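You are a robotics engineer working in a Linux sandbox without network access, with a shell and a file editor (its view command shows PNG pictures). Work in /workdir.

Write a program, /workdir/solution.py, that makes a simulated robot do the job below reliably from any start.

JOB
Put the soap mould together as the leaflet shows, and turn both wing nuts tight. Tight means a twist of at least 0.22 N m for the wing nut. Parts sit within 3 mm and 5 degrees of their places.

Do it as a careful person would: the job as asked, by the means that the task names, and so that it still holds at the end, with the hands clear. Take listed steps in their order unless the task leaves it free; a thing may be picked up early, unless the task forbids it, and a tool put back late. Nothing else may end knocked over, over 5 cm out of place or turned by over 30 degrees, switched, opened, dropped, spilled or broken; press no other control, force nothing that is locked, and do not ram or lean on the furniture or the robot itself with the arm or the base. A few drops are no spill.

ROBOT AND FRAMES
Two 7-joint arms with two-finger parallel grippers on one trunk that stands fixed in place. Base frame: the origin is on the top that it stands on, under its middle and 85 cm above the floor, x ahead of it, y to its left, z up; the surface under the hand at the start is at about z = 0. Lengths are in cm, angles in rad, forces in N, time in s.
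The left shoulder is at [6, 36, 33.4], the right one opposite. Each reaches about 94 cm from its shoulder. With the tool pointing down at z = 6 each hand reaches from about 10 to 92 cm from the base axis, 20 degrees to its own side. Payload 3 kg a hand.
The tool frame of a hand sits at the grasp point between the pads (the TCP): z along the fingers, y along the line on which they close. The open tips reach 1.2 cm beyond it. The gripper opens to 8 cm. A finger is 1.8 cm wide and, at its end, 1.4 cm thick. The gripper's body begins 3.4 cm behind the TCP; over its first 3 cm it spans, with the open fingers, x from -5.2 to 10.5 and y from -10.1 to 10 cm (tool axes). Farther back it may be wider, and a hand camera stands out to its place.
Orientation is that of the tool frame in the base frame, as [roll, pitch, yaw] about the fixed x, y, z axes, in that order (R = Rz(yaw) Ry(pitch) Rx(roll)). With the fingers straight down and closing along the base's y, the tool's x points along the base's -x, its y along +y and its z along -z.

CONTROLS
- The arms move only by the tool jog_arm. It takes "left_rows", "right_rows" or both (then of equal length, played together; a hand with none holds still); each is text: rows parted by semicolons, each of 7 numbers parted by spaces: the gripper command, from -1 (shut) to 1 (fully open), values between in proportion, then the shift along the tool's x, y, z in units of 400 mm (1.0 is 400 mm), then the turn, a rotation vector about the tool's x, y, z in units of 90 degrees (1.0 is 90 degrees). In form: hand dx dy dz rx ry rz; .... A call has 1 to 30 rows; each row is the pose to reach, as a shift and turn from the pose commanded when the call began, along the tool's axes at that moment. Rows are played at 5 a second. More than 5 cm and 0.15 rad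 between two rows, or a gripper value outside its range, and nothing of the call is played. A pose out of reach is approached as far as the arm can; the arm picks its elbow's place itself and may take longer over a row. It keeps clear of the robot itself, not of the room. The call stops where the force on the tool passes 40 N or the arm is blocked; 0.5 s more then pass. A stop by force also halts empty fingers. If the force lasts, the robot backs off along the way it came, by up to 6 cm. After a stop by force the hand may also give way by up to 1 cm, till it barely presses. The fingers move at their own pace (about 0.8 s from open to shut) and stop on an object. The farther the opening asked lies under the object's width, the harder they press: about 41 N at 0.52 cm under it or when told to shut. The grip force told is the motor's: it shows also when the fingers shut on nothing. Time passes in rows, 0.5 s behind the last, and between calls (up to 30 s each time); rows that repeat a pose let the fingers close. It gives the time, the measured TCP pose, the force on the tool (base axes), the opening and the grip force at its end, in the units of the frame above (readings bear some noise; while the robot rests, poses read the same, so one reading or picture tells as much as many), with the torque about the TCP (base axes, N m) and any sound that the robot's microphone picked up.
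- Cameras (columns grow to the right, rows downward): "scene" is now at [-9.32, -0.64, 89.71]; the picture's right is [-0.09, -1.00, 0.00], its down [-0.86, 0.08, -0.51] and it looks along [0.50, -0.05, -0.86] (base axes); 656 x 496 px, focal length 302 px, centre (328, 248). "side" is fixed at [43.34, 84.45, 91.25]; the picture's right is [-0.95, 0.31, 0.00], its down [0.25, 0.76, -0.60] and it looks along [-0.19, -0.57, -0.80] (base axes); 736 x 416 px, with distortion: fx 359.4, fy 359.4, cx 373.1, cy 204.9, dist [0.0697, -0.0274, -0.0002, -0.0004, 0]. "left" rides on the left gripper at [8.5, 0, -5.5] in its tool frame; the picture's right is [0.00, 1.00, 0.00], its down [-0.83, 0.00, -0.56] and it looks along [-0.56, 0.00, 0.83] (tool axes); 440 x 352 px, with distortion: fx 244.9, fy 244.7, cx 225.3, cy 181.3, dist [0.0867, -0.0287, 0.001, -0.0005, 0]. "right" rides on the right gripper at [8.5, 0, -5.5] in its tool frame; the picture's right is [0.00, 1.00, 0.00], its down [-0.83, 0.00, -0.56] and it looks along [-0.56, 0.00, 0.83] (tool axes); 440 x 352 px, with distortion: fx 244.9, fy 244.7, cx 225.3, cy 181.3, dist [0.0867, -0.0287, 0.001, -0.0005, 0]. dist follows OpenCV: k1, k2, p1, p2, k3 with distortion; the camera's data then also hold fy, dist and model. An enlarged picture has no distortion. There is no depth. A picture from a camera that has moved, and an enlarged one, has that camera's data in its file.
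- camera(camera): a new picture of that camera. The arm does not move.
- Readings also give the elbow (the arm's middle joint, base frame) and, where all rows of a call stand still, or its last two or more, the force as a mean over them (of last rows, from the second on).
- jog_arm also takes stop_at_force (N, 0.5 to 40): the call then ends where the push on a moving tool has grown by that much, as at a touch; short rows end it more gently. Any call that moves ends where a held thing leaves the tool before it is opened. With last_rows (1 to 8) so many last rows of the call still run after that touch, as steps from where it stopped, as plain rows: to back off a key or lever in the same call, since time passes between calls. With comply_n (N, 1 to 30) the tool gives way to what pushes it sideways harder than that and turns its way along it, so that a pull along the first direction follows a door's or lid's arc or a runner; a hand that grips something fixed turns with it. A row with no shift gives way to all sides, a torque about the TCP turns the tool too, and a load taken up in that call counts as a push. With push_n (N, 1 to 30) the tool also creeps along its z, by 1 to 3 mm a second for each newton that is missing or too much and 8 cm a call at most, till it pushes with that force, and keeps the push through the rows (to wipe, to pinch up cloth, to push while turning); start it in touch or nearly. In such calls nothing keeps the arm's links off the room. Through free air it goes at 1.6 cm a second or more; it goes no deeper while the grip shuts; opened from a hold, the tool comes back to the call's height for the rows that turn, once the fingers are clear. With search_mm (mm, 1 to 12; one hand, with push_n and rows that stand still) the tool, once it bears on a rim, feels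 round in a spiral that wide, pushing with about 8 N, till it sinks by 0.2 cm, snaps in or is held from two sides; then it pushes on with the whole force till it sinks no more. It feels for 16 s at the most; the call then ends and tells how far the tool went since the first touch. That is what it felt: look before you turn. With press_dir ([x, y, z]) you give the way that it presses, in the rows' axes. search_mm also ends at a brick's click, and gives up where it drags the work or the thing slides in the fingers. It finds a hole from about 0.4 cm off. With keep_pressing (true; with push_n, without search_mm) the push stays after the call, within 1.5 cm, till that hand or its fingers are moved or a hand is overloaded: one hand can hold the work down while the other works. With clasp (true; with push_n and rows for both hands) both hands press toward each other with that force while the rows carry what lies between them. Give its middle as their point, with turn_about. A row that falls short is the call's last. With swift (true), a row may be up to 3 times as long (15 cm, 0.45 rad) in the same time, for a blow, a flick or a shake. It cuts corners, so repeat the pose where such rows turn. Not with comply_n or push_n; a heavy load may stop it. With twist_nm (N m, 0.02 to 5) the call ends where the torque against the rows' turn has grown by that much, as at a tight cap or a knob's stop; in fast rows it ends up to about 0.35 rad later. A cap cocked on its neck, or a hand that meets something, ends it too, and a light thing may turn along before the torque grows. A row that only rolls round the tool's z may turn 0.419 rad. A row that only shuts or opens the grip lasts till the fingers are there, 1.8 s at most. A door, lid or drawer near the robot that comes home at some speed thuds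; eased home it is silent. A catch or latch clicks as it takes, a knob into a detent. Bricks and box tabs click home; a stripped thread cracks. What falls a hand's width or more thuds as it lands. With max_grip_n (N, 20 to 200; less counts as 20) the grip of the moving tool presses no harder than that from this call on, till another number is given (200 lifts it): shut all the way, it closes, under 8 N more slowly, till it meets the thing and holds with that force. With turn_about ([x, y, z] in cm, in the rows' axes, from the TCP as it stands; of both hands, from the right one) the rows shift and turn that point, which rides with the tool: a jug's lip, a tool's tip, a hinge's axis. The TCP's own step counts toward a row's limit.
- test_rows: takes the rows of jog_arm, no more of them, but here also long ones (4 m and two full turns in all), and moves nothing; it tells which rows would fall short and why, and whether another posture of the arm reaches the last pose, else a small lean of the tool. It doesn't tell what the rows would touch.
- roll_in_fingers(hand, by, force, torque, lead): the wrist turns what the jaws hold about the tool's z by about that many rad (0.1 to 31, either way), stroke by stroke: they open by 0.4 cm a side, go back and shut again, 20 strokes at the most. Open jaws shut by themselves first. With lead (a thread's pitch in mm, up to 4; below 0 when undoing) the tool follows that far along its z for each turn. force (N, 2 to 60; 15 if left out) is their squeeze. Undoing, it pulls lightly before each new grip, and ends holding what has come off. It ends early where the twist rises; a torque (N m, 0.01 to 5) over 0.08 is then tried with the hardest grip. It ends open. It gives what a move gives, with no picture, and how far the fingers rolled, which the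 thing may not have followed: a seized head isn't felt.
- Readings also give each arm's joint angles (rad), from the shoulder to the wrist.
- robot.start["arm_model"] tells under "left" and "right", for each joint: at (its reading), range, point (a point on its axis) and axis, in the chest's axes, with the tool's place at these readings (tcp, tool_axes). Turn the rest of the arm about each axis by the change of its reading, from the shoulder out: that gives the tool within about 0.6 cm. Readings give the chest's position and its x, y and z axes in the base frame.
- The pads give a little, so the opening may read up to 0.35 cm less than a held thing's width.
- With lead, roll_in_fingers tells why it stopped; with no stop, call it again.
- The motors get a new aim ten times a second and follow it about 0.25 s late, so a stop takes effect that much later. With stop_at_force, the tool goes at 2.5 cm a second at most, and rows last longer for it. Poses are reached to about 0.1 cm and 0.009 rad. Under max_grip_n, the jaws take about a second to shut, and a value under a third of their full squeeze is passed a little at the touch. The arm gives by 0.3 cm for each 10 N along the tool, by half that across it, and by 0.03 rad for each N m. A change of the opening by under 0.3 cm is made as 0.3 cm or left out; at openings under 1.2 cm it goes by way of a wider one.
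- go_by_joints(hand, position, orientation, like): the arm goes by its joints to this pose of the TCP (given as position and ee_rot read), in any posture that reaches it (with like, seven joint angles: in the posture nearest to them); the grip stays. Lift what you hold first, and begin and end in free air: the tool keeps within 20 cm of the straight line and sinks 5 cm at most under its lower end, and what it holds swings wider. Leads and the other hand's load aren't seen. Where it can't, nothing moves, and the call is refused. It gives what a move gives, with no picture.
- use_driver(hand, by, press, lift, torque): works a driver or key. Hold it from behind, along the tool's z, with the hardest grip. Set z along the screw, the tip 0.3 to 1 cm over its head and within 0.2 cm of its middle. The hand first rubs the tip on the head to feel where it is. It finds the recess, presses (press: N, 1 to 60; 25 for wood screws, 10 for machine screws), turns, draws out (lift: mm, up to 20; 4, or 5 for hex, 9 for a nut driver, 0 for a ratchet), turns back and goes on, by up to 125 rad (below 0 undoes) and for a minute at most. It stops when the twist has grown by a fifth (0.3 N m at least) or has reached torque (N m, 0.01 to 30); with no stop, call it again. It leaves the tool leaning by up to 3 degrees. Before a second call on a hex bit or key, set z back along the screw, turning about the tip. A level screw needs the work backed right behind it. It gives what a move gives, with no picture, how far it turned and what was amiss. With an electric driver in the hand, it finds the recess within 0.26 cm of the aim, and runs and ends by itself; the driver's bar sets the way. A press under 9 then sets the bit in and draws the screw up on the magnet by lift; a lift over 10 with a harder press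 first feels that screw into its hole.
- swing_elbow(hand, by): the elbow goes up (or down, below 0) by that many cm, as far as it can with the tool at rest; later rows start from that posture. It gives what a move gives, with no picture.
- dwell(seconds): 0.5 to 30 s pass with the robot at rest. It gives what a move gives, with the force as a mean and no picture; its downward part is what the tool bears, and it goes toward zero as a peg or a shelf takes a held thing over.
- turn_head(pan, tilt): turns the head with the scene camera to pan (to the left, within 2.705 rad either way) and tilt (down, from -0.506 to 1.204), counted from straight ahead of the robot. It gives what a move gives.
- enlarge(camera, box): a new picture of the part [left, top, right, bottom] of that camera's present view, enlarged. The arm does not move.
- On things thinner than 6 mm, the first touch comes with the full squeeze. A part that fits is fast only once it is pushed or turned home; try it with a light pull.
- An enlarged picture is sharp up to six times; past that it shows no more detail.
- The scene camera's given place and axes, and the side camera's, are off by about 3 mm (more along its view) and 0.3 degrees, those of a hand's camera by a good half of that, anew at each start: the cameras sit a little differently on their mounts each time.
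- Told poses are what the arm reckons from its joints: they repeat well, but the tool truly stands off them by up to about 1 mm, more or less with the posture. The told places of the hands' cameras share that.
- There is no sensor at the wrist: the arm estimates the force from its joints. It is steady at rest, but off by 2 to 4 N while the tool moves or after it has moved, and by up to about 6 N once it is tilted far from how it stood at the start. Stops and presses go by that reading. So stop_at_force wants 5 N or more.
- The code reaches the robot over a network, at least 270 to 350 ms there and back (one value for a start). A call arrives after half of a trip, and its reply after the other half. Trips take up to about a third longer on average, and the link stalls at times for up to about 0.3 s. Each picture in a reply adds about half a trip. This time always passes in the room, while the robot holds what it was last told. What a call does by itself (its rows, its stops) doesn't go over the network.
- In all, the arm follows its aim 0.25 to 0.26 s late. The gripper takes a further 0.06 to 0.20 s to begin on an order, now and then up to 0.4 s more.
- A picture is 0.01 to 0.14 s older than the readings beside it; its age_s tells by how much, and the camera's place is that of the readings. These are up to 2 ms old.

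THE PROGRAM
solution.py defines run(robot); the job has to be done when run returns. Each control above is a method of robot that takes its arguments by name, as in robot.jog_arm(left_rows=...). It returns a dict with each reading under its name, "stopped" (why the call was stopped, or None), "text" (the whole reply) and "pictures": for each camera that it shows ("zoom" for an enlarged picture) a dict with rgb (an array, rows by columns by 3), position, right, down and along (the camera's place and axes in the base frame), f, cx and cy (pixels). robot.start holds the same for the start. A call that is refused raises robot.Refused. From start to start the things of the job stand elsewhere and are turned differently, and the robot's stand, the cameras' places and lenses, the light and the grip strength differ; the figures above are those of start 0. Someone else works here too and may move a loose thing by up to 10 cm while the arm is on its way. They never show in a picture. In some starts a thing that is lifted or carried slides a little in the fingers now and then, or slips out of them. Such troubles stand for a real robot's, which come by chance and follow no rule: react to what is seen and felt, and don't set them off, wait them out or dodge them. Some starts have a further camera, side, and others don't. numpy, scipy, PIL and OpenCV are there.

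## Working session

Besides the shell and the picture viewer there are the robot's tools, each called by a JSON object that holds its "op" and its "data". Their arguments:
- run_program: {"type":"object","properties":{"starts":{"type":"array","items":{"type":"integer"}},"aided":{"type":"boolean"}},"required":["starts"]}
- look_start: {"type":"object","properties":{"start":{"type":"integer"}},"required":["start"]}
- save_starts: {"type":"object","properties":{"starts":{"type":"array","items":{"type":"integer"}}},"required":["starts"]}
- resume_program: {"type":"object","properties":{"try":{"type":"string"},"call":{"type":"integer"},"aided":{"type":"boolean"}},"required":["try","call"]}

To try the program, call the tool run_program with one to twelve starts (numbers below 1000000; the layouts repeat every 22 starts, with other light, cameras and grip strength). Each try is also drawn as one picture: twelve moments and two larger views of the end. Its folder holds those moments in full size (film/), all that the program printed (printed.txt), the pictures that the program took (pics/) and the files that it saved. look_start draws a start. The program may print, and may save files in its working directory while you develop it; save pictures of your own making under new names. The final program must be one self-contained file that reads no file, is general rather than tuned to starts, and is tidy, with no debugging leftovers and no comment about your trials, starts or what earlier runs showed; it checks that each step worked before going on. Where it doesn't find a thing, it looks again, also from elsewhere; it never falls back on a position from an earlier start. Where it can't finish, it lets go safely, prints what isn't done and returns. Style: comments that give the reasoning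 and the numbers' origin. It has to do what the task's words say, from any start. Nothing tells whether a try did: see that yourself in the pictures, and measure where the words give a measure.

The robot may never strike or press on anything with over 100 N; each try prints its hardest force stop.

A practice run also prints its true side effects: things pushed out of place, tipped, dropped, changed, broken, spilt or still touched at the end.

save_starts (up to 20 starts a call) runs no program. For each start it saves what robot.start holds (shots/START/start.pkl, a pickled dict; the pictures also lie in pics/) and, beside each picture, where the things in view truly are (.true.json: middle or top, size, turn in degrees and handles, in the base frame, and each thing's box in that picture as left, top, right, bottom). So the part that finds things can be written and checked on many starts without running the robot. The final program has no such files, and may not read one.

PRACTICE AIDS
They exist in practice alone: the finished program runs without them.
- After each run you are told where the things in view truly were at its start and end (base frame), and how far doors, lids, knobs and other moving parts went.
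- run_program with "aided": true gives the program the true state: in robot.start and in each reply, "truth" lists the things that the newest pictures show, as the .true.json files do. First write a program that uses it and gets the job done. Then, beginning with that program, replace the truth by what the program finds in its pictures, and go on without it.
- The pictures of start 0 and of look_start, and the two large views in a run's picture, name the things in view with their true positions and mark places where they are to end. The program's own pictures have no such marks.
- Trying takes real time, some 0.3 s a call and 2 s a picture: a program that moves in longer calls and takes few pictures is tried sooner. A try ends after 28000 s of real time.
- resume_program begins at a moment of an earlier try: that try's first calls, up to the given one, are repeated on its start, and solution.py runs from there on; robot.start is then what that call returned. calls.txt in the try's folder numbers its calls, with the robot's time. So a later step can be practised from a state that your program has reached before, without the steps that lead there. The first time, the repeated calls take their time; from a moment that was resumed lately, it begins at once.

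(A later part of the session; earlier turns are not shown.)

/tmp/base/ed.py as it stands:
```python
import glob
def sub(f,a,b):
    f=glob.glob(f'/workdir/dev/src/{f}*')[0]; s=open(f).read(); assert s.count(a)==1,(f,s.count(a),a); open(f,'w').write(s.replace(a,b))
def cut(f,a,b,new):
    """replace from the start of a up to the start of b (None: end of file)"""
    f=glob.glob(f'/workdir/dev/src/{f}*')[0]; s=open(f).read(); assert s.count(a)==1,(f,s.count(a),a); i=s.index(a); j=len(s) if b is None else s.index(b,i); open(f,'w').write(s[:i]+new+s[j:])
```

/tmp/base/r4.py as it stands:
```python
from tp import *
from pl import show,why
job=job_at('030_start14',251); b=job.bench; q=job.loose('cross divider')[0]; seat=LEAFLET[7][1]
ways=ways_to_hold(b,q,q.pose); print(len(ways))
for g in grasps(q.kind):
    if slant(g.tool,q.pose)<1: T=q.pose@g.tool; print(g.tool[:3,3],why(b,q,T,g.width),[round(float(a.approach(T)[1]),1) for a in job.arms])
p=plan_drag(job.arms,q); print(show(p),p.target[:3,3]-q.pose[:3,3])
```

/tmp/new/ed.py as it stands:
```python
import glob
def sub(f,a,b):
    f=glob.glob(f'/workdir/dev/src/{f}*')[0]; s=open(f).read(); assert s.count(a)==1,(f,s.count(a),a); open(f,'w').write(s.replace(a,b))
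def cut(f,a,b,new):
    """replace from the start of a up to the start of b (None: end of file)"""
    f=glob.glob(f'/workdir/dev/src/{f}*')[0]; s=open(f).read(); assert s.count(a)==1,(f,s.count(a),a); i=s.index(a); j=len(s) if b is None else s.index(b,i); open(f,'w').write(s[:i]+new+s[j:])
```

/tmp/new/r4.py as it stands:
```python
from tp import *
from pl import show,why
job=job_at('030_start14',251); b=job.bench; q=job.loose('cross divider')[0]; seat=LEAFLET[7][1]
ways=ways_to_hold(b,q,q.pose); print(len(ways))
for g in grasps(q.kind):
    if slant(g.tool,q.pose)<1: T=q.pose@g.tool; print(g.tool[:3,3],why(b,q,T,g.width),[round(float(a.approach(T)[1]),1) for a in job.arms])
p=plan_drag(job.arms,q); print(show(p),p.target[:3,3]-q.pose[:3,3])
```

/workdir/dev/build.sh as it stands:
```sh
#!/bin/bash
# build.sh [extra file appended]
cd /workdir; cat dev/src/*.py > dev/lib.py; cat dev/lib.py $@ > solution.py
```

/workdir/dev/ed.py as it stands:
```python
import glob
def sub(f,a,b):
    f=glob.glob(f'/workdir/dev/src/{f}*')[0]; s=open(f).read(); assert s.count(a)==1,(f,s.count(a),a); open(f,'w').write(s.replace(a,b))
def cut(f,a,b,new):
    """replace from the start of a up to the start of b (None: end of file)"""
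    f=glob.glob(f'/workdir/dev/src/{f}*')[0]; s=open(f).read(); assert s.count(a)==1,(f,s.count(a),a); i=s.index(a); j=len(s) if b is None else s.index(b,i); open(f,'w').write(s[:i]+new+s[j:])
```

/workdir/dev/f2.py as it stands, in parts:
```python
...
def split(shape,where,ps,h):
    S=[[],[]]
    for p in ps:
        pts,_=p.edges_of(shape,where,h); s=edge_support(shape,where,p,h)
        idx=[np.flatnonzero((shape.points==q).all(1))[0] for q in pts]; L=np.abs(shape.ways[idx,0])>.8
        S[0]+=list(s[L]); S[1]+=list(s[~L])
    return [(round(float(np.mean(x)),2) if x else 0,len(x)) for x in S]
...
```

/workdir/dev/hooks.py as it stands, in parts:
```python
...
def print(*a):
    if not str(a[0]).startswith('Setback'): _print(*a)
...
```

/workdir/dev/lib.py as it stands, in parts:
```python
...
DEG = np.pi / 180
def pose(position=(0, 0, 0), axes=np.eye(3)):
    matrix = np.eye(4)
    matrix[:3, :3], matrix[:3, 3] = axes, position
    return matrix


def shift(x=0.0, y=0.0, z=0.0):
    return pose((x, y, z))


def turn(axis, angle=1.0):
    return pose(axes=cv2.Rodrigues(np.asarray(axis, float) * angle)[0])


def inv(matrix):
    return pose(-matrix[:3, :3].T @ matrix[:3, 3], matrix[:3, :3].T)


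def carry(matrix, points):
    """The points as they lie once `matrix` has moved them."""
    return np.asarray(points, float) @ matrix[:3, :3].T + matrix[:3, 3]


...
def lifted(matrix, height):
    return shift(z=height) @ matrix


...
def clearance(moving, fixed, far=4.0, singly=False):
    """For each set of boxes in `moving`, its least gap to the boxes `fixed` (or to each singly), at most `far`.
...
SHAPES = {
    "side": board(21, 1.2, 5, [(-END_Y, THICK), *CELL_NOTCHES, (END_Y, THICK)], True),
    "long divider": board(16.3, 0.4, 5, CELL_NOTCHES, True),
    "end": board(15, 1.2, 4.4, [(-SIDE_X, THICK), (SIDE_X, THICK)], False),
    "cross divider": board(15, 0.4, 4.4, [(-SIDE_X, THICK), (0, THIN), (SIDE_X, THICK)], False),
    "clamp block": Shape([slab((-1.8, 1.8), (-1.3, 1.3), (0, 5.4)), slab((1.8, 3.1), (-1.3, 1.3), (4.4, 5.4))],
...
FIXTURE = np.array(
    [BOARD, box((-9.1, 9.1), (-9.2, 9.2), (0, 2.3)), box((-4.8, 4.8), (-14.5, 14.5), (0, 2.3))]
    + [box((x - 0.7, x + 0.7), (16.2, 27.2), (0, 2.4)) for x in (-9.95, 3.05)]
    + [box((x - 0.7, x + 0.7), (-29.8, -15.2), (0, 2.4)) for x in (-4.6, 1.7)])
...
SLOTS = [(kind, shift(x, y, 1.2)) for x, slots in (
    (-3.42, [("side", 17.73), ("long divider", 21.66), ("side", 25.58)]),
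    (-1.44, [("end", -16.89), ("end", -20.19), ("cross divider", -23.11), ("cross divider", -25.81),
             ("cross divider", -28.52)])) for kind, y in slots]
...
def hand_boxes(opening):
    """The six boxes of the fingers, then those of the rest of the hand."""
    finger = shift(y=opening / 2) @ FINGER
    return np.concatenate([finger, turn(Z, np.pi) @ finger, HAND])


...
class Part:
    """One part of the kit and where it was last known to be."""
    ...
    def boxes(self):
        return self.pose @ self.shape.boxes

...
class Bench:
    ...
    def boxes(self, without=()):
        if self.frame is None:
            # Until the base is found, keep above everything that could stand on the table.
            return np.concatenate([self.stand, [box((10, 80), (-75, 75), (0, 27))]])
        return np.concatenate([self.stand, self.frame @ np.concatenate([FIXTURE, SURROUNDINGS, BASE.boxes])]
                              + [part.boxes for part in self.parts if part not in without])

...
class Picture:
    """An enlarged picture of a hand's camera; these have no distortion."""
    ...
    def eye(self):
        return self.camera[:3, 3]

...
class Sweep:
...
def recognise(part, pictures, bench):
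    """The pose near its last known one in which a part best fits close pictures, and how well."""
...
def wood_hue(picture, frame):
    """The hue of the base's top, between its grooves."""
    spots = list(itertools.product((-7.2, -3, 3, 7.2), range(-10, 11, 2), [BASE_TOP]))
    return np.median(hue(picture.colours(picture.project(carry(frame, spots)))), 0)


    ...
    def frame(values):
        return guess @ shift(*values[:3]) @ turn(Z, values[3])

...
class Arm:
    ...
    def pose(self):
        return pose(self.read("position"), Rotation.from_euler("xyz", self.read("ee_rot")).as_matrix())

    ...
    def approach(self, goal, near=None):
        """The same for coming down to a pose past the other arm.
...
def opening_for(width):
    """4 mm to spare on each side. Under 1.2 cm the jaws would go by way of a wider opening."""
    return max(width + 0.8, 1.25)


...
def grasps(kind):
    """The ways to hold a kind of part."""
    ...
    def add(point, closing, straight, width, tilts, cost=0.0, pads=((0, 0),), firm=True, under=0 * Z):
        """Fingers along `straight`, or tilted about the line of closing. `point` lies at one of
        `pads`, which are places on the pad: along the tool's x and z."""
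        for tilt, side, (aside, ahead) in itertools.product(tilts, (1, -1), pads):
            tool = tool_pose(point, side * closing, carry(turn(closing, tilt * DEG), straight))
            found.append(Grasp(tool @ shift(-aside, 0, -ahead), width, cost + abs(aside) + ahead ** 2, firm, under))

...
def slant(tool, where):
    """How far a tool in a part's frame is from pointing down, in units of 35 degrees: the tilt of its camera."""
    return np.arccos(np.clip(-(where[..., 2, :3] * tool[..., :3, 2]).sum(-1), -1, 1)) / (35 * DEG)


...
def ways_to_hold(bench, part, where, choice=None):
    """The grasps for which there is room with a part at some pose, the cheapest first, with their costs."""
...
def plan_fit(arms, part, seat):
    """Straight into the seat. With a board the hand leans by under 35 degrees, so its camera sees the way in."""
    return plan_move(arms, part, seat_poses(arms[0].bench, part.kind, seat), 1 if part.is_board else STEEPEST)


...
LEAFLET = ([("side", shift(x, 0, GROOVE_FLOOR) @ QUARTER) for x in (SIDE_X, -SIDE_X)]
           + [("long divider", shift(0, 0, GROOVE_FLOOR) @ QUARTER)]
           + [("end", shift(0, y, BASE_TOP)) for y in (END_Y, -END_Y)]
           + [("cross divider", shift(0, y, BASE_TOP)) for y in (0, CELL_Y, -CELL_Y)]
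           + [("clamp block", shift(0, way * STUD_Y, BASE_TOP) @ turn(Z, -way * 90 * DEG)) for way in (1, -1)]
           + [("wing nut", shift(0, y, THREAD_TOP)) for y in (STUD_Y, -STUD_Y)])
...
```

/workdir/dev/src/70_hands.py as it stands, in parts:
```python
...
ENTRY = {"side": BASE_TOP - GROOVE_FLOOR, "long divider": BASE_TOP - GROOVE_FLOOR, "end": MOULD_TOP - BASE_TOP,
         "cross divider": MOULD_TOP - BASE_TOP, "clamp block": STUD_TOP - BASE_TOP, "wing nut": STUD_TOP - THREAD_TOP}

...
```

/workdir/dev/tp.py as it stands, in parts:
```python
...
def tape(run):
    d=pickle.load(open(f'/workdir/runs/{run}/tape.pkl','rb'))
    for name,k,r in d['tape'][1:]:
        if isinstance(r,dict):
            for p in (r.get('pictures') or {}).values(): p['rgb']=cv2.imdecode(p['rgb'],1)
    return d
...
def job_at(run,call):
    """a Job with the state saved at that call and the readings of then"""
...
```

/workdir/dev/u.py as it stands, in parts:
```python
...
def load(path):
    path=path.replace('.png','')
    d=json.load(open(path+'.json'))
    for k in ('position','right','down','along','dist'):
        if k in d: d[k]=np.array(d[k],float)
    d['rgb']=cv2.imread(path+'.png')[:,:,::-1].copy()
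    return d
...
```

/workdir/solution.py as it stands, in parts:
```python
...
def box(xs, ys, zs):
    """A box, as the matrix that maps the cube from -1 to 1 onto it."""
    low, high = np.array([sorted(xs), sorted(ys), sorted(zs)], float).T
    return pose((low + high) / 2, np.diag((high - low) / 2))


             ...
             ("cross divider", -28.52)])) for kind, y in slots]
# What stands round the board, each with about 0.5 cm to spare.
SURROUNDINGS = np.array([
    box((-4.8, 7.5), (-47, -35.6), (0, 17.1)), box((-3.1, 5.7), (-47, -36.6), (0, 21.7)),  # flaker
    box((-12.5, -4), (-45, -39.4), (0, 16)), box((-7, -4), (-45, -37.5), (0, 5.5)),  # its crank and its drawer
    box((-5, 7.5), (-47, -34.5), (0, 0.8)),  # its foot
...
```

```bash
cd /workdir && grep -n "^def recognise" -A60 dev/src/*.py | cut -d- -f3-; cat dev/r4.py
```

```text
dev/src/35_search.py:184:def recognise(part, pictures, bench):
    """The pose near its last known one in which a part best fits close pictures, and how well."""
    kind, shape, hiders = part.kind, part.shape, bench.hiders()
    # A board that falls on the mould tips off it, and ends up lower and to one side of where it struck.
    lower = part.middle - 3 * Z
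    points = [point for point in (lower, *around(lower, 3)) if point[2] > -1.5] if part.is_board else [part.middle]
    middles, turns, scores = map(np.concatenate, zip(*[
        locate(kind, pictures, likely_turns(kind, resting=False), point, bench) for point in points]))

    def fit_from(centred):
        return verify(kind, centred @ pose(-shape.middle), pictures, hiders)

    def evidence(fit):
        """Counts the edges that show: seen from above, a board's plain edge would pass for its notched one."""
        return (fit[1] - 0.35) * sum(len(picture.edges_of(shape, fit[0], hiders)[0]) for picture in pictures) ** 0.7

    fits = [verify(kind, part.pose, pictures, hiders)]
    for _ in range(8):
        best = scores.argmax()
        fits.append(fit_from(pose(middles[best], turns[best])))
        scores[(turns * turns[best]).sum((1, 2)) > 1 + 2 * np.cos(12 * DEG)] = -1
    # Its long edges fit as well where it is a little off along them, or the other way up.
    for moves in ((shift(0.5), shift(-0.5)), (turn(X, np.pi), turn(Y, np.pi))):
        best = max(fits, key=evidence)[0] @ pose(shape.middle)
        fits += [fit_from(best @ move) for move in moves]
    return max(fits, key=evidence)


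def find_base(picture):
    """The mould's frame as one picture from high above tells it, and how well that fits."""
    turns = Rotation.from_euler("z", np.arange(-45, 46, 3)[:, None] * DEG).as_matrix()
    point = picture.eye * (1, 1, 0) + BASE.middle
    scores, rays = Sweep(picture, "base", point, 22, Bench()).slide(turns, point)
    ray = rays[scores.argmax()]
    guess = pose(picture.eye + ray * (point - picture.eye)[2] / ray[2], turns[scores.argmax()]) @ pose(-BASE.middle)
    return fit_pose(BASE, guess, [picture], (1, 1, 0.05, 0.001, 0.001, 0.05), reach=1)


def wood_hue(picture, frame):
    """The hue of the base's top, between its grooves."""
    spots = list(itertools.product((-7.2, -3, 3, 7.2), range(-10, 11, 2), [BASE_TOP]))
    return np.median(hue(picture.colours(picture.project(carry(frame, spots)))), 0)


def fit_base(guess, pictures, hiders):
    """The mould's frame, and the camera's mount, from pictures taken with the hand turned differently."""
    def frame(values):
        return guess @ shift(*values[:3]) @ turn(Z, values[3])

    def seen_from(values):
        shifts = values[10:].reshape(-1, 3)
        return [shift(*moved) @ inv(picture.told @ from_step(values[4:10])) @ frame(values)
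                for picture, moved in zip(pictures, shifts)]

    # The board lies flat on the table. The mount may be 2 mm and 0.2 degrees off, the arm 0.5 mm.
    slack = [1, 1, 0.05, 0.02] + [0.25] * 3 + [0.004] * 3 + [0.04] * (3 * len(pictures))
    values = fit_edges(BASE, pictures, seen_from, slack, hiders, reach=0.7)
    return frame(values), from_step(values[4:10])


"""routes for the stand-up moves that were refused, with today's planner"""
from tp import *
import time
legs=pickle.load(open('/workdir/dev/legs.pkl','rb')); seen=set()
for i,L in enumerate(legs):
    if L['ok'] or L['w']<3.5: continue
    log=open(f"/workdir/runs/{L['run']}/log.txt").read().split('\n')
    d=pickle.load(open(f"/workdir/runs/{L['run']}/tape.pkl",'rb')); call=max(c for c in d['states'] if c<=L['n'])
    if (L['run'],call) in seen: continue
    seen.add((L['run'],call))
    job=job_at(L['run'],call); arm=getattr(job,L['side'])
    # the hover move: from the first leg after the take to the last one before the next jog
    sd=next(int(l.split()[0]) for l in log if ' set_down [' in l or ' put_in [' in l if int(l.split()[0])>call)
    grp=[M for M in legs if M['run']==L['run'] and sd<=M['n']]; run=[grp[0]]
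    for M in grp[1:]:
        if M['n']-run[-1]['n']>run[-1]['ok']: break
        run.append(M)
    a,b=run[0]['a'],run[-1]['like']; T=arm.chain.forward(np.array([a,b]))[0]
    rd=arm.readings; rd[L['side']+'_joint angles']=a; rd[L['side']+'_position']=T[0,:3,3]; rd[L['side']+'_ee_rot']=Rotation.from_matrix(T[0,:3,:3]).as_euler('xyz'); rd[L['side']+'_gripper_width']=L['w']
    rd[arm.other.side+'_joint angles']=L['other']; O=arm.other.chain.forward(L['other'])[0][0]; rd[arm.other.side+'_position']=O[:3,3]; rd[arm.other.side+'_ee_rot']=Rotation.from_matrix(O[:3,:3]).as_euler('xyz')
    nut=min(job.loose('wing nut'),key=lambda p:np.linalg.norm(p.middle-T[0,:3,3])); arm.held=nut; arm.hold=inv(T[0])@lifted(nut.pose,2)
    t=time.time(); st=arm.route(T[1],b,wary=True) or arm.route(T[1],b)
    print(L['run'],sd,'z0 %.0f'%T[0,2,3],'was',[round(arm.chain.forward(M['like'])[0][0,2,3]) for M in run if M['ok']],'now',st and [round(s.tool[2,3]) for s in st],'%.1fs'%(time.time()-t))
```

```bash
cd /workdir && cat > /tmp/t.py <<'E'
from tp import *
import json
calls=[l.split() for l in open('/workdir/runs/069_start241/calls.txt')]
en=[int(c[0]) for c in calls if c[3] in('enlarge','camera')]
fs=dict(zip(en,sorted(glob.glob('/workdir/runs/069_start241/pics/*zoom*.png'))))
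def pic(n):
    s=json.load(open(fs[n].replace('.png','.json'))); s['rgb']=cv2.imread(fs[n])[:,:,::-1]
    return Picture(s,np.eye(4),[])
d=pickle.load(open('/workdir/runs/066_start232/tape.pkl','rb')); print(sorted(d['states']))
job=job_at('066_start232',min(d['states'])); b=job.bench
b.frame=shift(31.75,-1.78,b.frame[2,3])@turn(Z,-0.4*DEG)
p0=pic(en[4]); wood=wood_hue(p0,b.frame)
b.parts=[]
for kind,seat in LEAFLET[:7]:
    p=Part(kind,b.frame@seat); p.seat=seat; b.parts.append(p)
b.parts.append(Part('clamp block',pose((16,-24.1,3.6))@turn(Z,142*DEG)@pose(-SHAPES['clamp block'].middle)))
part=Part('cross divider',b.frame@SLOTS[-1][1]); out=[]
for ns in ((211,213),(226,228),(241,243),(252,254),(268,270),(280,283),(297,299)):
    ps=[pic(n) for n in ns]
    for p in ps: p.wood=wood
    w,s=recognise(part,ps,b); part.pose=w; out.append(w)
    l=inv(b.frame@SLOTS[-1][1])@w
    print(ns,'%.2f'%s,carry(l,part.shape.middle)-part.shape.middle,Rotation.from_matrix(l[:3,:3]).as_euler('xyz',degrees=True))
    b.parts.append(part)
    ways=ways_to_hold(b,part,w)
    print('  ways',len(ways),[(g.tool[0,3].round(1),round(slant(g.tool,w)*35),[round(a.approach(w@g.tool)[1],1) for a in (job.left,job.right)]) for c,g in ways[:8]])
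    pl=plan_fit(job.arms,part,LEAFLET[7][1]); print('  plan',pl and pl.cost)
    b.parts.remove(part)
pickle.dump(out,open('/tmp/p241.pkl','wb'))
E
dev/py /tmp/t.py
```

```text
[44, 66, 88, 110, 137, 159, 180, 202, 225, 249, 268, 287, 307, 337, 358, 432, 448, 469]
(211, 213) 0.68 [-1.43 -0.29 -0.22] [-0.74 -0.17 -0.22]
  ways 0 []
  plan None
(226, 228) 0.73 [-1.49 -0.29 -0.26] [-0.76  0.15  0.26]
  ways 0 []
  plan None
(241, 243) 0.55 [-1.23  0.31  0.75] [  22.59   -0.08 -179.73]
  ways 8 [(np.float64(7.6), 27, [np.float64(0.2), inf]), (np.float64(7.6), 27, [np.float64(0.2), inf]), (np.float64(7.6), 23, [np.float64(0.5), inf]), (np.float64(7.6), 23, [np.float64(0.5), inf]), (np.float64(7.6), 27, [np.float64(0.2), inf]), (np.float64(7.6), 27, [np.float64(0.2), inf]), (np.float64(7.6), 37, [np.float64(0.1), inf]), (np.float64(7.6), 37, [np.float64(0.1), inf])]
  plan 4.947334912019758
(252, 254) 0.57 [-2.27  1.18 -0.86] [  -1.81   -0.06 -179.71]
  ways 0 []
  plan None
(268, 270) 0.65 [-2.11  0.08 -0.28] [  12.22   -0.52 -179.9 ]
  ways 4 [(np.float64(7.6), 20, [np.float64(0.1), inf]), (np.float64(7.6), 20, [np.float64(0.1), inf]), (np.float64(3.3), 19, [np.float64(0.6), inf]), (np.float64(3.3), 19, [np.float64(0.6), inf])]
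  plan 6.32625239129668
(280, 283) 0.76 [-2.31  0.73 -0.33] [  11.26   -0.28 -179.69]
  ways 6 [(np.float64(7.6), 19, [np.float64(0.1), inf]), (np.float64(7.6), 19, [np.float64(0.1), inf]), (np.float64(7.6), 11, [np.float64(0.1), inf]), (np.float64(7.6), 11, [np.float64(0.1), inf]), (np.float64(3.3), 18, [np.float64(0.9), inf]), (np.float64(3.3), 18, [np.float64(0.9), inf])]
  plan 5.477428453297759
(297, 299) 0.61 [-2.48  0.28 -0.32] [ 12.11  -0.78 179.9 ]
  ways 6 [(np.float64(7.6), 20, [np.float64(0.1), inf]), (np.float64(7.6), 20, [np.float64(0.1), inf]), (np.float64(3.3), 19, [np.float64(0.8), inf]), (np.float64(3.3), 19, [np.float64(0.8), inf]), (np.float64(2.7), 19, [np.float64(0.2), inf]), (np.float64(2.7), 19, [np.float64(0.2), inf])]
  plan 5.98839940782549
```

```bash
cd /workdir && cat > dev/sheet.py <<'E'
"""sheet.py RUN from to: the program's enlarged pictures between two calls -> /tmp/s.png"""
import glob,cv2,sys,numpy as np
run,a,b=sys.argv[1],int(sys.argv[2]),int(sys.argv[3]); W=int(sys.argv[4]) if len(sys.argv)>4 else 300; N=1800//W
calls=[l.split() for l in open(f'/workdir/runs/{run}/calls.txt')]
en=[c[0] for c in calls if c[3] in('enlarge','camera')]
fs=sorted(glob.glob(f'/workdir/runs/{run}/pics/*zoom*.png'))
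ims=[]
for n,f in zip(en,fs):
    if not a<=int(n)<=b: continue
    im=cv2.imread(f); s=W/max(im.shape[:2]); im=cv2.resize(im,None,fx=s,fy=s,interpolation=cv2.INTER_AREA)
    c=np.zeros((int(W*.8),W,3),np.uint8); h=min(len(c),im.shape[0]); c[:h,:im.shape[1]]=im[:h]
    cv2.putText(c,n,(4,18),0,.6,(0,255,255),2); ims.append(c)
while len(ims)%N: ims.append(np.zeros_like(ims[0]))
cv2.imwrite('/tmp/s.png',np.vstack([np.hstack(ims[i:i+N]) for i in range(0,len(ims),N)]))
E
python dev/sheet.py 069_start244 44 125
```

```text
(no output)
```

View /tmp/s.png

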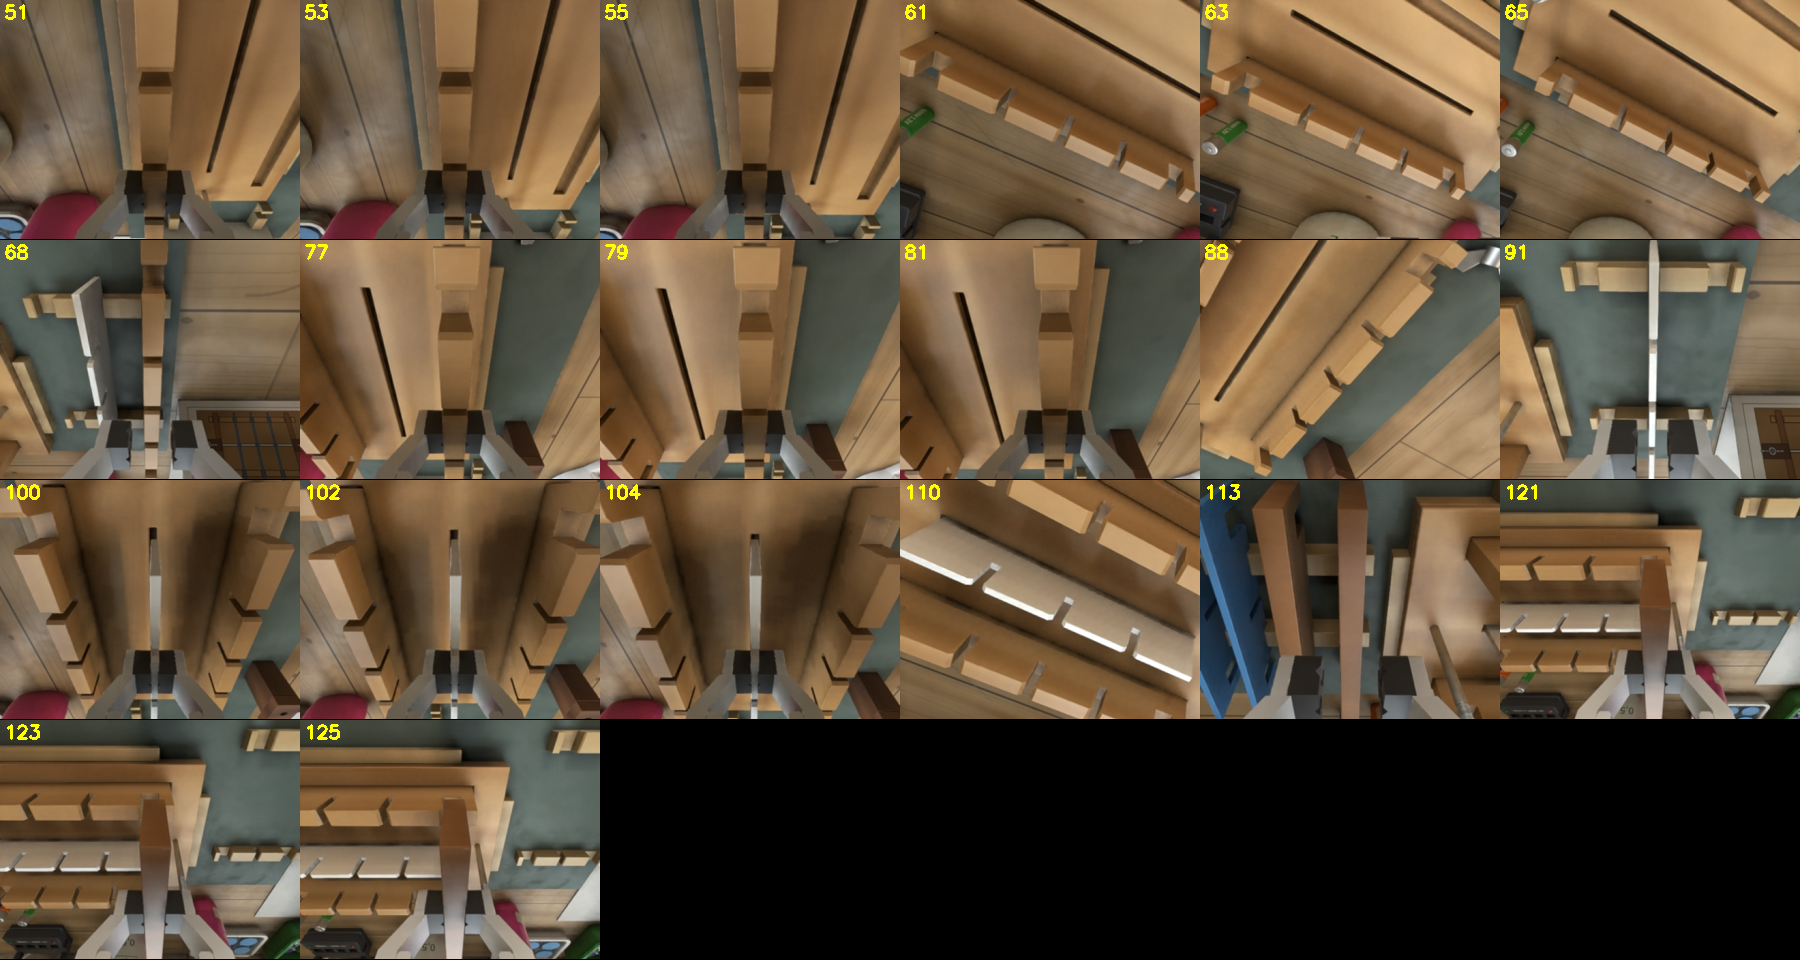

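```bash
cd /workdir && python - <<'E'
import json,glob
seen=set()
for f in sorted(glob.glob('/workdir/shots/*/pics/*.true.json')):
    d=json.load(open(f)); d=d if isinstance(d,list) else d.get('things',d)
    n=f.split('/')[3]
    cds=[t for t in d if t['name']=='cross divider']
    for t in d:
        if ('flake' in t['name'] or 'grater' in t['name']) and (n,t['name']) not in seen and len(cds)==3 and len(seen)<14:
            seen.add((n,t['name'])); c=min(cds,key=lambda c:c['centre'][1])['centre']
            print(n,{k:v for k,v in t.items() if k not in('box',)},'last divider',c)
E
```

```text
1 {'name': 'grater drum', 'centre': [38.0, -43.0, 13.5], 'moves': 'turns', 'axis': [1.0, 0.0, 0.0], 'pivot': [38.0, -43.0, 13.5], 'now': 0.0, 'shut_open': [0.0, 360.0]} last divider [35.3, -30.3, 3.4]
17 {'name': 'grater drum', 'centre': [38.0, -43.0, 13.5], 'moves': 'turns', 'axis': [1.0, 0.0, 0.0], 'pivot': [38.0, -43.0, 13.5], 'now': 0.0, 'shut_open': [0.0, 360.0]} last divider [35.3, -30.3, 3.4]
19 {'name': 'grater drum', 'centre': [38.0, -43.0, 13.5], 'moves': 'turns', 'axis': [1.0, 0.0, 0.0], 'pivot': [38.0, -43.0, 13.5], 'now': 0.0, 'shut_open': [0.0, 360.0]} last divider [35.3, -30.3, 3.4]
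21 {'name': 'grater drum', 'centre': [33.0, -43.0, 13.5], 'moves': 'turns', 'axis': [1.0, 0.0, 0.0], 'pivot': [33.0, -43.0, 13.5], 'now': 0.0, 'shut_open': [0.0, 360.0]} last divider [30.3, -30.3, 3.4]
3 {'name': 'grater drum', 'centre': [38.0, -38.0, 13.5], 'moves': 'turns', 'axis': [1.0, 0.0, 0.0], 'pivot': [38.0, -38.0, 13.5], 'now': 0.0, 'shut_open': [0.0, 360.0]} last divider [35.3, -25.3, 3.4]
```

```bash
cd /workdir && cat > /tmp/edit.py <<'E'
from ed import *
sub('25','box((-12.5, -4), (-45, -39.4), (0, 16))','box((-12.5, -4), (-45, -39.8), (0, 16))')
sub('25','# What stands round the board, each with about 0.5 cm to spare.','# What stands round the board, with about 0.5 cm to spare; the crank, which a hand at the last slot just clears, 0.1.')
E
PYTHONPATH=dev:$PYTHONPATH python /tmp/edit.py && dev/build.sh && awk 'length>120' dev/src/*.py; dev/py /tmp/t.py | cut -c1-150; cp solution.py dev/solution_070.py
```

```text
[44, 66, 88, 110, 137, 159, 180, 202, 225, 249, 268, 287, 307, 337, 358, 432, 448, 469]
(211, 213) 0.68 [-1.43 -0.29 -0.22] [-0.74 -0.17 -0.22]
  ways 0 []
  plan None
(226, 228) 0.73 [-1.49 -0.29 -0.26] [-0.76  0.15  0.26]
  ways 0 []
  plan None
(241, 243) 0.55 [-1.23  0.31  0.75] [  22.59   -0.08 -179.73]
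  ways 8 [(np.float64(7.6), 27, [np.float64(0.2), inf]), (np.float64(7.6), 27, [np.float64(0.2), inf]), (np.float64(7.6), 23, [np.float64(0.5), inf]),
  plan 4.947334912019758
(252, 254) 0.57 [-2.27  1.18 -0.86] [  -1.81   -0.06 -179.71]
  ways 0 []
  plan None
(268, 270) 0.65 [-2.11  0.08 -0.28] [  12.22   -0.52 -179.9 ]
  ways 4 [(np.float64(7.6), 20, [np.float64(0.1), inf]), (np.float64(7.6), 20, [np.float64(0.1), inf]), (np.float64(3.3), 19, [np.float64(0.6), inf]),
  plan 6.32625239129668
(280, 283) 0.76 [-2.31  0.73 -0.33] [  11.26   -0.28 -179.69]
  ways 6 [(np.float64(7.6), 19, [np.float64(0.1), inf]), (np.float64(7.6), 19, [np.float64(0.1), inf]), (np.float64(7.6), 11, [np.float64(0.1), inf]),
  plan 5.477428453297759
(297, 299) 0.61 [-2.48  0.28 -0.32] [ 12.11  -0.78 179.9 ]
  ways 6 [(np.float64(7.6), 20, [np.float64(0.1), inf]), (np.float64(7.6), 20, [np.float64(0.1), inf]), (np.float64(3.3), 19, [np.float64(0.8), inf]),
  plan 5.98839940782549
```

```bash
cd /workdir && cat > /tmp/t2.py <<'E'
from tp import *
job=job_at('066_start232',44); b=job.bench
b.frame=shift(31.75,-1.78,b.frame[2,3])@turn(Z,-0.4*DEG); b.parts=[]
w=pickle.load(open('/tmp/p241.pkl','rb'))[0]
ob=b.boxes(); n0=len(b.stand)+len(FIXTURE)
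for name,w in (('241',w),('nominal',b.frame@SLOTS[-1][1])):
  print(name)
  for g in grasps('cross divider'):
    if slant(g.tool,w)<2 and g.tool[0,3]<-3 and g.tool[2,3]>4.2 and g.tool[1,1]>0:
        h=w@g.tool@hand_boxes(opening_for(g.width))
        r=np.array([[min(clearance(lifted(h[i:i+1],z),ob[k:k+1],2) for z in (0,1.5,3,5)) for k in range(len(ob))] for i in range(len(h))])
        i,k=np.unravel_index(r.argmin(),r.shape)
        print(g.tool[:3,3],round(np.degrees(np.arctan2(g.tool[0,2],-g.tool[2,2]))),'%.2f'%r.min(),'hand',i,'obst',k-n0)
E
dev/py /tmp/t2.py
```

```text
241
[-3.3   0.    4.35] 45 -7.56 hand 11 obst -10
[-3.3   0.    4.35] 30 -7.32 hand 11 obst -10
[-3.3   0.    4.35] 15 -2.65 hand 8 obst -14
[-3.3   0.    4.35] 0 -0.88 hand 6 obst 0
[-3.3   0.    4.35] -15 -3.45 hand 6 obst 0
[-3.3   0.    4.35] -30 -3.46 hand 6 obst 0
[-7.55  0.    4.35] 45 -7.62 hand 11 obst -10
[-7.55  0.    4.35] 30 -7.54 hand 11 obst -10
[-7.55  0.    4.35] 15 -5.67 hand 11 obst -10
[-7.55  0.    4.35] 0 -3.18 hand 8 obst -10
[-7.55  0.    4.35] -15 -1.69 hand 8 obst -10
[-7.55  0.    4.35] -30 -2.58 hand 10 obst 0
nominal
[-3.3   0.    4.35] 45 -7.49 hand 11 obst -10
[-3.3   0.    4.35] 30 -6.33 hand 11 obst -10
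[-3.3   0.    4.35] 15 -1.51 hand 8 obst -14
[-3.3   0.    4.35] 0 -2.36 hand 6 obst 0
[-3.3   0.    4.35] -15 -3.22 hand 6 obst 0
[-3.3   0.    4.35] -30 -3.22 hand 6 obst 0
[-7.55  0.    4.35] 45 -7.49 hand 11 obst -10
[-7.55  0.    4.35] 30 -7.49 hand 11 obst -10
[-7.55  0.    4.35] 15 -4.14 hand 11 obst -10
[-7.55  0.    4.35] 0 -2.07 hand 8 obst -10
[-7.55  0.    4.35] -15 -1.70 hand 10 obst 0
[-7.55  0.    4.35] -30 -3.22 hand 6 obst 0
```

```bash
cd /workdir && sed -i 's/g.tool\[1,1\]>0/g.tool[1,1]<0/; s/g.tool\[0,3\]<-3 /g.tool[0,3]<-2 /' /tmp/t2.py && echo 'print(len(b.stand)); print(np.array([[o[:3,3],np.abs(o[:3,:3]).sum(1)] for o in b.stand]).reshape(-1,6))' >> /tmp/t2.py; dev/py /tmp/t2.py; grep -n "\.stand" dev/src/*.py
```

```text
241
[-2.7   0.    4.35] 45 -7.56 hand 11 obst -10
[-2.7   0.    4.35] 30 -6.90 hand 11 obst -10
[-2.7   0.    4.35] 15 -0.82 hand 11 obst -10
[-2.7   0.    4.35] 0 -1.48 hand 6 obst 0
[-2.7   0.    4.35] -15 -3.45 hand 6 obst 0
[-3.3   0.    4.35] 45 -7.56 hand 11 obst -10
[-3.3   0.    4.35] 30 -7.32 hand 11 obst -10
[-3.3   0.    4.35] 15 -1.42 hand 11 obst -10
[-3.3   0.    4.35] 0 -0.88 hand 6 obst 0
[-3.3   0.    4.35] -15 -3.45 hand 6 obst 0
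[-7.55  0.    4.35] 45 -7.62 hand 11 obst -10
[-7.55  0.    4.35] 30 -7.54 hand 11 obst -10
[-7.55  0.    4.35] 15 -5.67 hand 11 obst -10
[-7.55  0.    4.35] 0 -0.27 hand 7 obst -14
[-7.55  0.    4.35] -15 -0.53 hand 10 obst 0
nominal
[-2.7   0.    4.35] 45 -7.49 hand 11 obst -10
[-2.7   0.    4.35] 30 -5.79 hand 11 obst -10
[-2.7   0.    4.35] 15 -2.03 hand 6 obst 0
[-2.7   0.    4.35] 0 -2.96 hand 6 obst 0
[-2.7   0.    4.35] -15 -3.22 hand 6 obst 0
[-3.3   0.    4.35] 45 -7.49 hand 11 obst -10
[-3.3   0.    4.35] 30 -6.33 hand 11 obst -10
[-3.3   0.    4.35] 15 -1.43 hand 6 obst 0
[-3.3   0.    4.35] 0 -2.36 hand 6 obst 0
[-3.3   0.    4.35] -15 -3.22 hand 6 obst 0
[-7.55  0.    4.35] 45 -7.49 hand 11 obst -10
[-7.55  0.    4.35] 30 -7.49 hand 11 obst -10
[-7.55  0.    4.35] 15 -4.14 hand 11 obst -10
[-7.55  0.    4.35] 0 0.98 hand 6 obst 2
[-7.55  0.    4.35] -15 -1.70 hand 10 obst 0
25
[[ 30.     0.    -4.5   50.   100.     4.5 ]
 [  0.     0.     4.     5.4    2.27   4.  ]
 [  0.     0.     4.     5.42   5.42   4.  ]
 [  0.     0.     4.     2.27   5.4    4.  ]
 [  0.     0.     4.     5.42   5.42   4.  ]
 [ -3.1    0.     9.75  10.9    3.2    1.75]
 [-11.56   0.    53.55  14.98   3.5   45.21]
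 [ -2.48  36.01   5.     8.5   10.     5.  ]
 [  6.02  36.01   5.25   9.8    4.12   5.25]
 [  6.02  36.01   5.25   9.84   9.84   5.25]
 [  6.02  36.01   5.25   4.12   9.8    5.25]
 [  6.02  36.01   5.25   9.84   9.84   5.25]
 [  6.02  36.01  21.     8.3    3.49  21.  ]
 [  6.02  36.01  21.     8.33   8.33  21.  ]
 [  6.02  36.01  21.     3.49   8.3   21.  ]
 [  6.02  36.01  21.     8.33   8.33  21.  ]
 [ -2.48 -35.99   5.     8.5   10.     5.  ]
 [  6.02 -35.99   5.25   9.8    4.12   5.25]
 [  6.02 -35.99   5.25   9.84   9.84   5.25]
 [  6.02 -35.99   5.25   4.12   9.8    5.25]
 [  6.02 -35.99   5.25   9.84   9.84   5.25]
 [  6.02 -35.99  21.     8.3    3.49  21.  ]
 [  6.02 -35.99  21.     8.33   8.33  21.  ]
 [  6.02 -35.99  21.     3.49   8.3   21.  ]
 [  6.02 -35.99  21.     8.33   8.33  21.  ]]
dev/src/25_bench.py:83:        self.stand = STAND
dev/src/25_bench.py:88:            return np.concatenate([self.stand, [box((10, 80), (-75, 75), (0, 27))]])
dev/src/25_bench.py:89:        return np.concatenate([self.stand, self.frame @ np.concatenate([FIXTURE, SURROUNDINGS, BASE.boxes])]
dev/src/35_search.py:120:    solids = np.concatenate([bench.stand, bench.frame @ SURROUNDINGS, tops] + [part.boxes for part in bench.parts])
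dev/src/50_arm.py:42:        bench.stand = np.concatenate([bench.stand, self.column])
```

```bash
cd /workdir && grep -n "mishaps\|GOT_AWAY\|HELD_UP" dev/src/*.py; grep -n "def approach" -A22 dev/src/50_arm.py; sed -n 1,54p dev/src/70_hands.py; sed -n 126,230p dev/src/70_hands.py
```

```text
dev/src/50_arm.py:11:GOT_AWAY, HELD_UP = 1, 4
dev/src/50_arm.py:30:        self.errand, self.mishaps = None, []
dev/src/50_arm.py:119:        doubt = sum(weight for failed, weight in self.mishaps if np.less(gap(failed, goal), (4, 0.4)).all())
dev/src/50_arm.py:120:        if room < 0.5 or doubt >= 2 * HELD_UP:
dev/src/80_job.py:183:                arm.mishaps.clear()  # with no other way known, those that were ruled out get another chance
dev/src/80_job.py:185:                arm.mishaps.append((arm.errand, GOT_AWAY if lost or "left the tool" in str(setback) else HELD_UP))
113:    def approach(self, goal, near=None):
114-        """The same for coming down to a pose past the other arm.
115-
116-        Where that went wrong before, it costs more; where the arm was held up twice, it is ruled out.
117-        """
118-        room = clearance(np.array([lifted(goal, height) @ HAND for height in (0, 4, 8)]), self.other.parked).min()
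119-        doubt = sum(weight for failed, weight in self.mishaps if np.less(gap(failed, goal), (4, 0.4)).all())
120-        if room < 0.5 or doubt >= 2 * HELD_UP:
121-            return None, np.inf
122-        joints, cost = self.posture(lifted(goal, 7), near, goal)
123-        return joints, cost + max(0, 2 - room) + doubt
124-
125-    # Straight moves
126-
127-    def play(self, poses, **options):
128-        """One call of jog_arm through these tool poses; returns why it stopped, if it did."""
129-        steps = [step_of(inv(self.aim) @ row) / np.repeat([40, np.pi / 2], 3) for row in poses]
130-        rows = "; ".join(" ".join(f"{n:.5f}" for n in (self.opening / 4 - 1, *step)) for step in steps)
131-        reply = self.robot.jog_arm(**{f"{self.side}_rows": rows}, **options)
132-        self.readings.update(reply)
133-        distance, angle = gap(poses[-1], self.pose)
134-        if reply["stopped"] or "push_n" in options or distance > 0.6 or angle > 0.1:
135-            way = poses[-1][:3, 3] - self.aim[:3, 3]
# ----------------------------------------------------------------------------
# Taking and placing
# ----------------------------------------------------------------------------

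class Lost(Setback):
    """A part is not where it was thought to be."""

    def __init__(self, part, how):
        super().__init__(f"the {part.kind} {how}")
        self.part = part


def steer(arm, goal, **options):
    """Straight to a tool pose. Going on from the commanded pose takes out what the arm lags by."""
    return arm.line(goal @ inv(arm.pose) @ arm.aim, **options)


def lower(arm, goal, force):
    """Down to a tool pose and 3 mm on, as the arm gives that much. Returns how far over it the tool stops."""
    steer(arm, lifted(goal, -0.3), stride=0.4, stop_at_force=force)
    return arm.pose[2, 3] - goal[2, 3]


def work_in(arm, goal):
    """The same for a fit, which has only 0.6 mm of play: where the part bears on a rim, it feels round for its way."""
    short, before = lower(arm, goal, 8), np.inf
    while 0.25 < short < before - 0.15:
        sank = arm.play([arm.aim] * 2, push_n=10, search_mm=3, press_dir=(-arm.aim[2, :3]).tolist())
        if not sank or np.linalg.norm((arm.pose - goal)[:2, 3]) > 0.8:
            break  # no way in was felt near the seat: if the tool is lower, the part has only turned in the fingers
        short, before = arm.pose[2, 3] - goal[2, 3], short
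    return short


def check_grip(arm):
    """The jaws stay apart by the part's width, less the give of the pads, while they hold it."""
    part = arm.held
    part.pose = arm.pose @ arm.hold
    if not max(arm.grasp.sure * arm.grasp.width - 0.45, 0.15) < arm.width < arm.grasp.width + 0.3:
        arm.held = None
        # The first place to look for it is on whatever lies under the hand.
        falls = np.array([lifted(part.pose, -depth) for depth in np.arange(0, 60, 0.5)])
        part.pose = falls[(clearance(falls[:, None] @ part.shape.boxes, arm.bench.boxes((part,))) < 0).argmax()]
        raise Lost(part, "is not in the fingers")


def close_on(arm, part, grasp):
    """Shuts the fingers on a part. The pads bring it into their plane and leave it as it is otherwise."""
    off = step_of(inv(arm.pose) @ part.pose @ grasp.tool) * (1, 0, 1, 0, 1, 0)
    arm.grip(0)
    arm.held, arm.grasp, arm.hold = part, grasp, from_step(off) @ inv(grasp.tool)
    check_grip(arm)


    part.pose = pose(went * (1, 1, 0) + move - level) @ part.pose


def hand_over(give, receive):
    """One arm takes the part and holds it out; the other takes it from there."""
    giver, taker, part = give.arm, receive.arm, give.part
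    take(give)
    giver.travel(give.target @ give.grasp.tool)
    check_grip(giver)
    look_at_hold(giver, snap(giver))
    taker.grip(opening_for(receive.grasp.width) + 1)
    taker.travel(part.pose @ receive.grasp.tool @ shift(z=-6))
    check_grip(giver)
    in_front = [(CUBE, each) for each in giver.pose @ hand_boxes(giver.width)]
    part.pose, support = fit_pose(part.shape, part.pose, [snap(taker)], (0.15,) * 3 + (0.02,) * 3, in_front, 0.4)
    if support < 0.35 or steer(taker, part.pose @ receive.grasp.tool, stride=0.5, stop_at_force=8):
        taker.line(taker.aim @ shift(z=-6))
        raise Setback(f"the {taker.side} hand does not get at the {part.kind}")
    close_on(taker, part, receive.grasp)
    giver.held = None
    giver.grip(opening_for(give.grasp.width) + 1)
    giver.line(giver.aim @ shift(z=-6))
    giver.park()
    check_grip(taker)


def let_go(arm):
    """Opens the fingers and rises clear of the part."""
    part, arm.held = arm.held, None
    part.pose = arm.pose @ arm.hold
    arm.grip(opening_for(arm.grasp.width))
    arm.line(arm.above(arm.aim, 5), stride=2)


def bring(arm, target, height):
    """Carries the held part to some height over a pose, and measures its hold there."""
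    arm.hover(target @ inv(arm.hold), height)
    check_grip(arm)
    if arm.grasp.sure:
        look_at_hold(arm, snap(arm))


def set_down(arm, target):
    """Puts the held part on the floor or, if it is a board, into a slot of the racks."""
    bring(arm, target, 3)
    goal = target @ inv(arm.hold)
    if arm.held.is_board:
        work_in(arm, goal)
    else:
        arm.line(lifted(goal, 1), stride=0.5)
        lower(arm, goal, 5)
    check_grip(arm)
    arm.line(lifted(arm.aim, 0.15))  # pressed on the floor, a leaning part would be flicked away
    let_go(arm)


def put_back(arm):
    """Returns the held part to where it was taken from or, with no way there, lowers it onto what is under it."""
    part = arm.held
    try:
        arm.hover(part.visited[-1] @ inv(arm.hold), 3)
        work_in(arm, part.visited[-1] @ inv(arm.hold))
    except Setback:
        lower(arm, lifted(arm.pose, -carry(arm.pose @ arm.hold, part.shape.corners)[:, 2].min()), 5)
    let_go(arm)


# How far over its seat each kind first meets the mould.
ENTRY = {"side": BASE_TOP - GROOVE_FLOOR, "long divider": BASE_TOP - GROOVE_FLOOR, "end": MOULD_TOP - BASE_TOP,
         "cross divider": MOULD_TOP - BASE_TOP, "clamp block": STUD_TOP - BASE_TOP, "wing nut": STUD_TOP - THREAD_TOP}


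def see_mould(bench, picture):
    """The mould's frame as a picture has it, which takes out the 1 to 3 mm that arm and camera are off by there."""
    boards = [part for part in bench.seated() if part.is_board]
    shape = assembly(tuple((part.kind, *step_of(part.seat).round(6)) for part in boards))
    # The boards' edges lie only 4 mm apart, so a single fit may take one for its neighbour.
    fits = [fit_pose(shape, bench.frame, [picture], reach * np.array([0.4, 0.4, 0.2, 0.008, 0.008, 0.02]),
                     bench.hiders(boards)[1:], reach) for reach in (0.25, 0.4, 0.6)]
    return max(fits, key=lambda fit: fit[1])[0]


def put_in(arm, target):
    """Puts the held part into its seat, steering by pictures that show both it and the base."""
    part, bench = arm.held, arm.bench
    seat, entry = inv(bench.frame) @ target, ENTRY[part.kind]
    bring(arm, target, entry + 2)
    for _ in range(3):
        arm.line(lifted(target, entry + 1.5) @ inv(arm.hold))
        for height in (0.8, 0.3):
            picture = snap(arm)
            check_grip(arm)
            look_at_hold(arm, picture)
            goal = see_mould(bench, picture) @ seat @ inv(arm.hold)
            steer(arm, lifted(goal, entry + height))
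        short = work_in(arm, goal)
        check_grip(arm)
        if short < 0.35:
            let_go(arm)
            return check_seat(arm, part, target)
        arm.line(lifted(arm.aim, entry + 1 + (goal - arm.pose)[2, 3]), stride=1)
    raise Setback(f"the {part.kind} stops {10 * short:.0f} mm over its seat")


def in_place(part, target):
```

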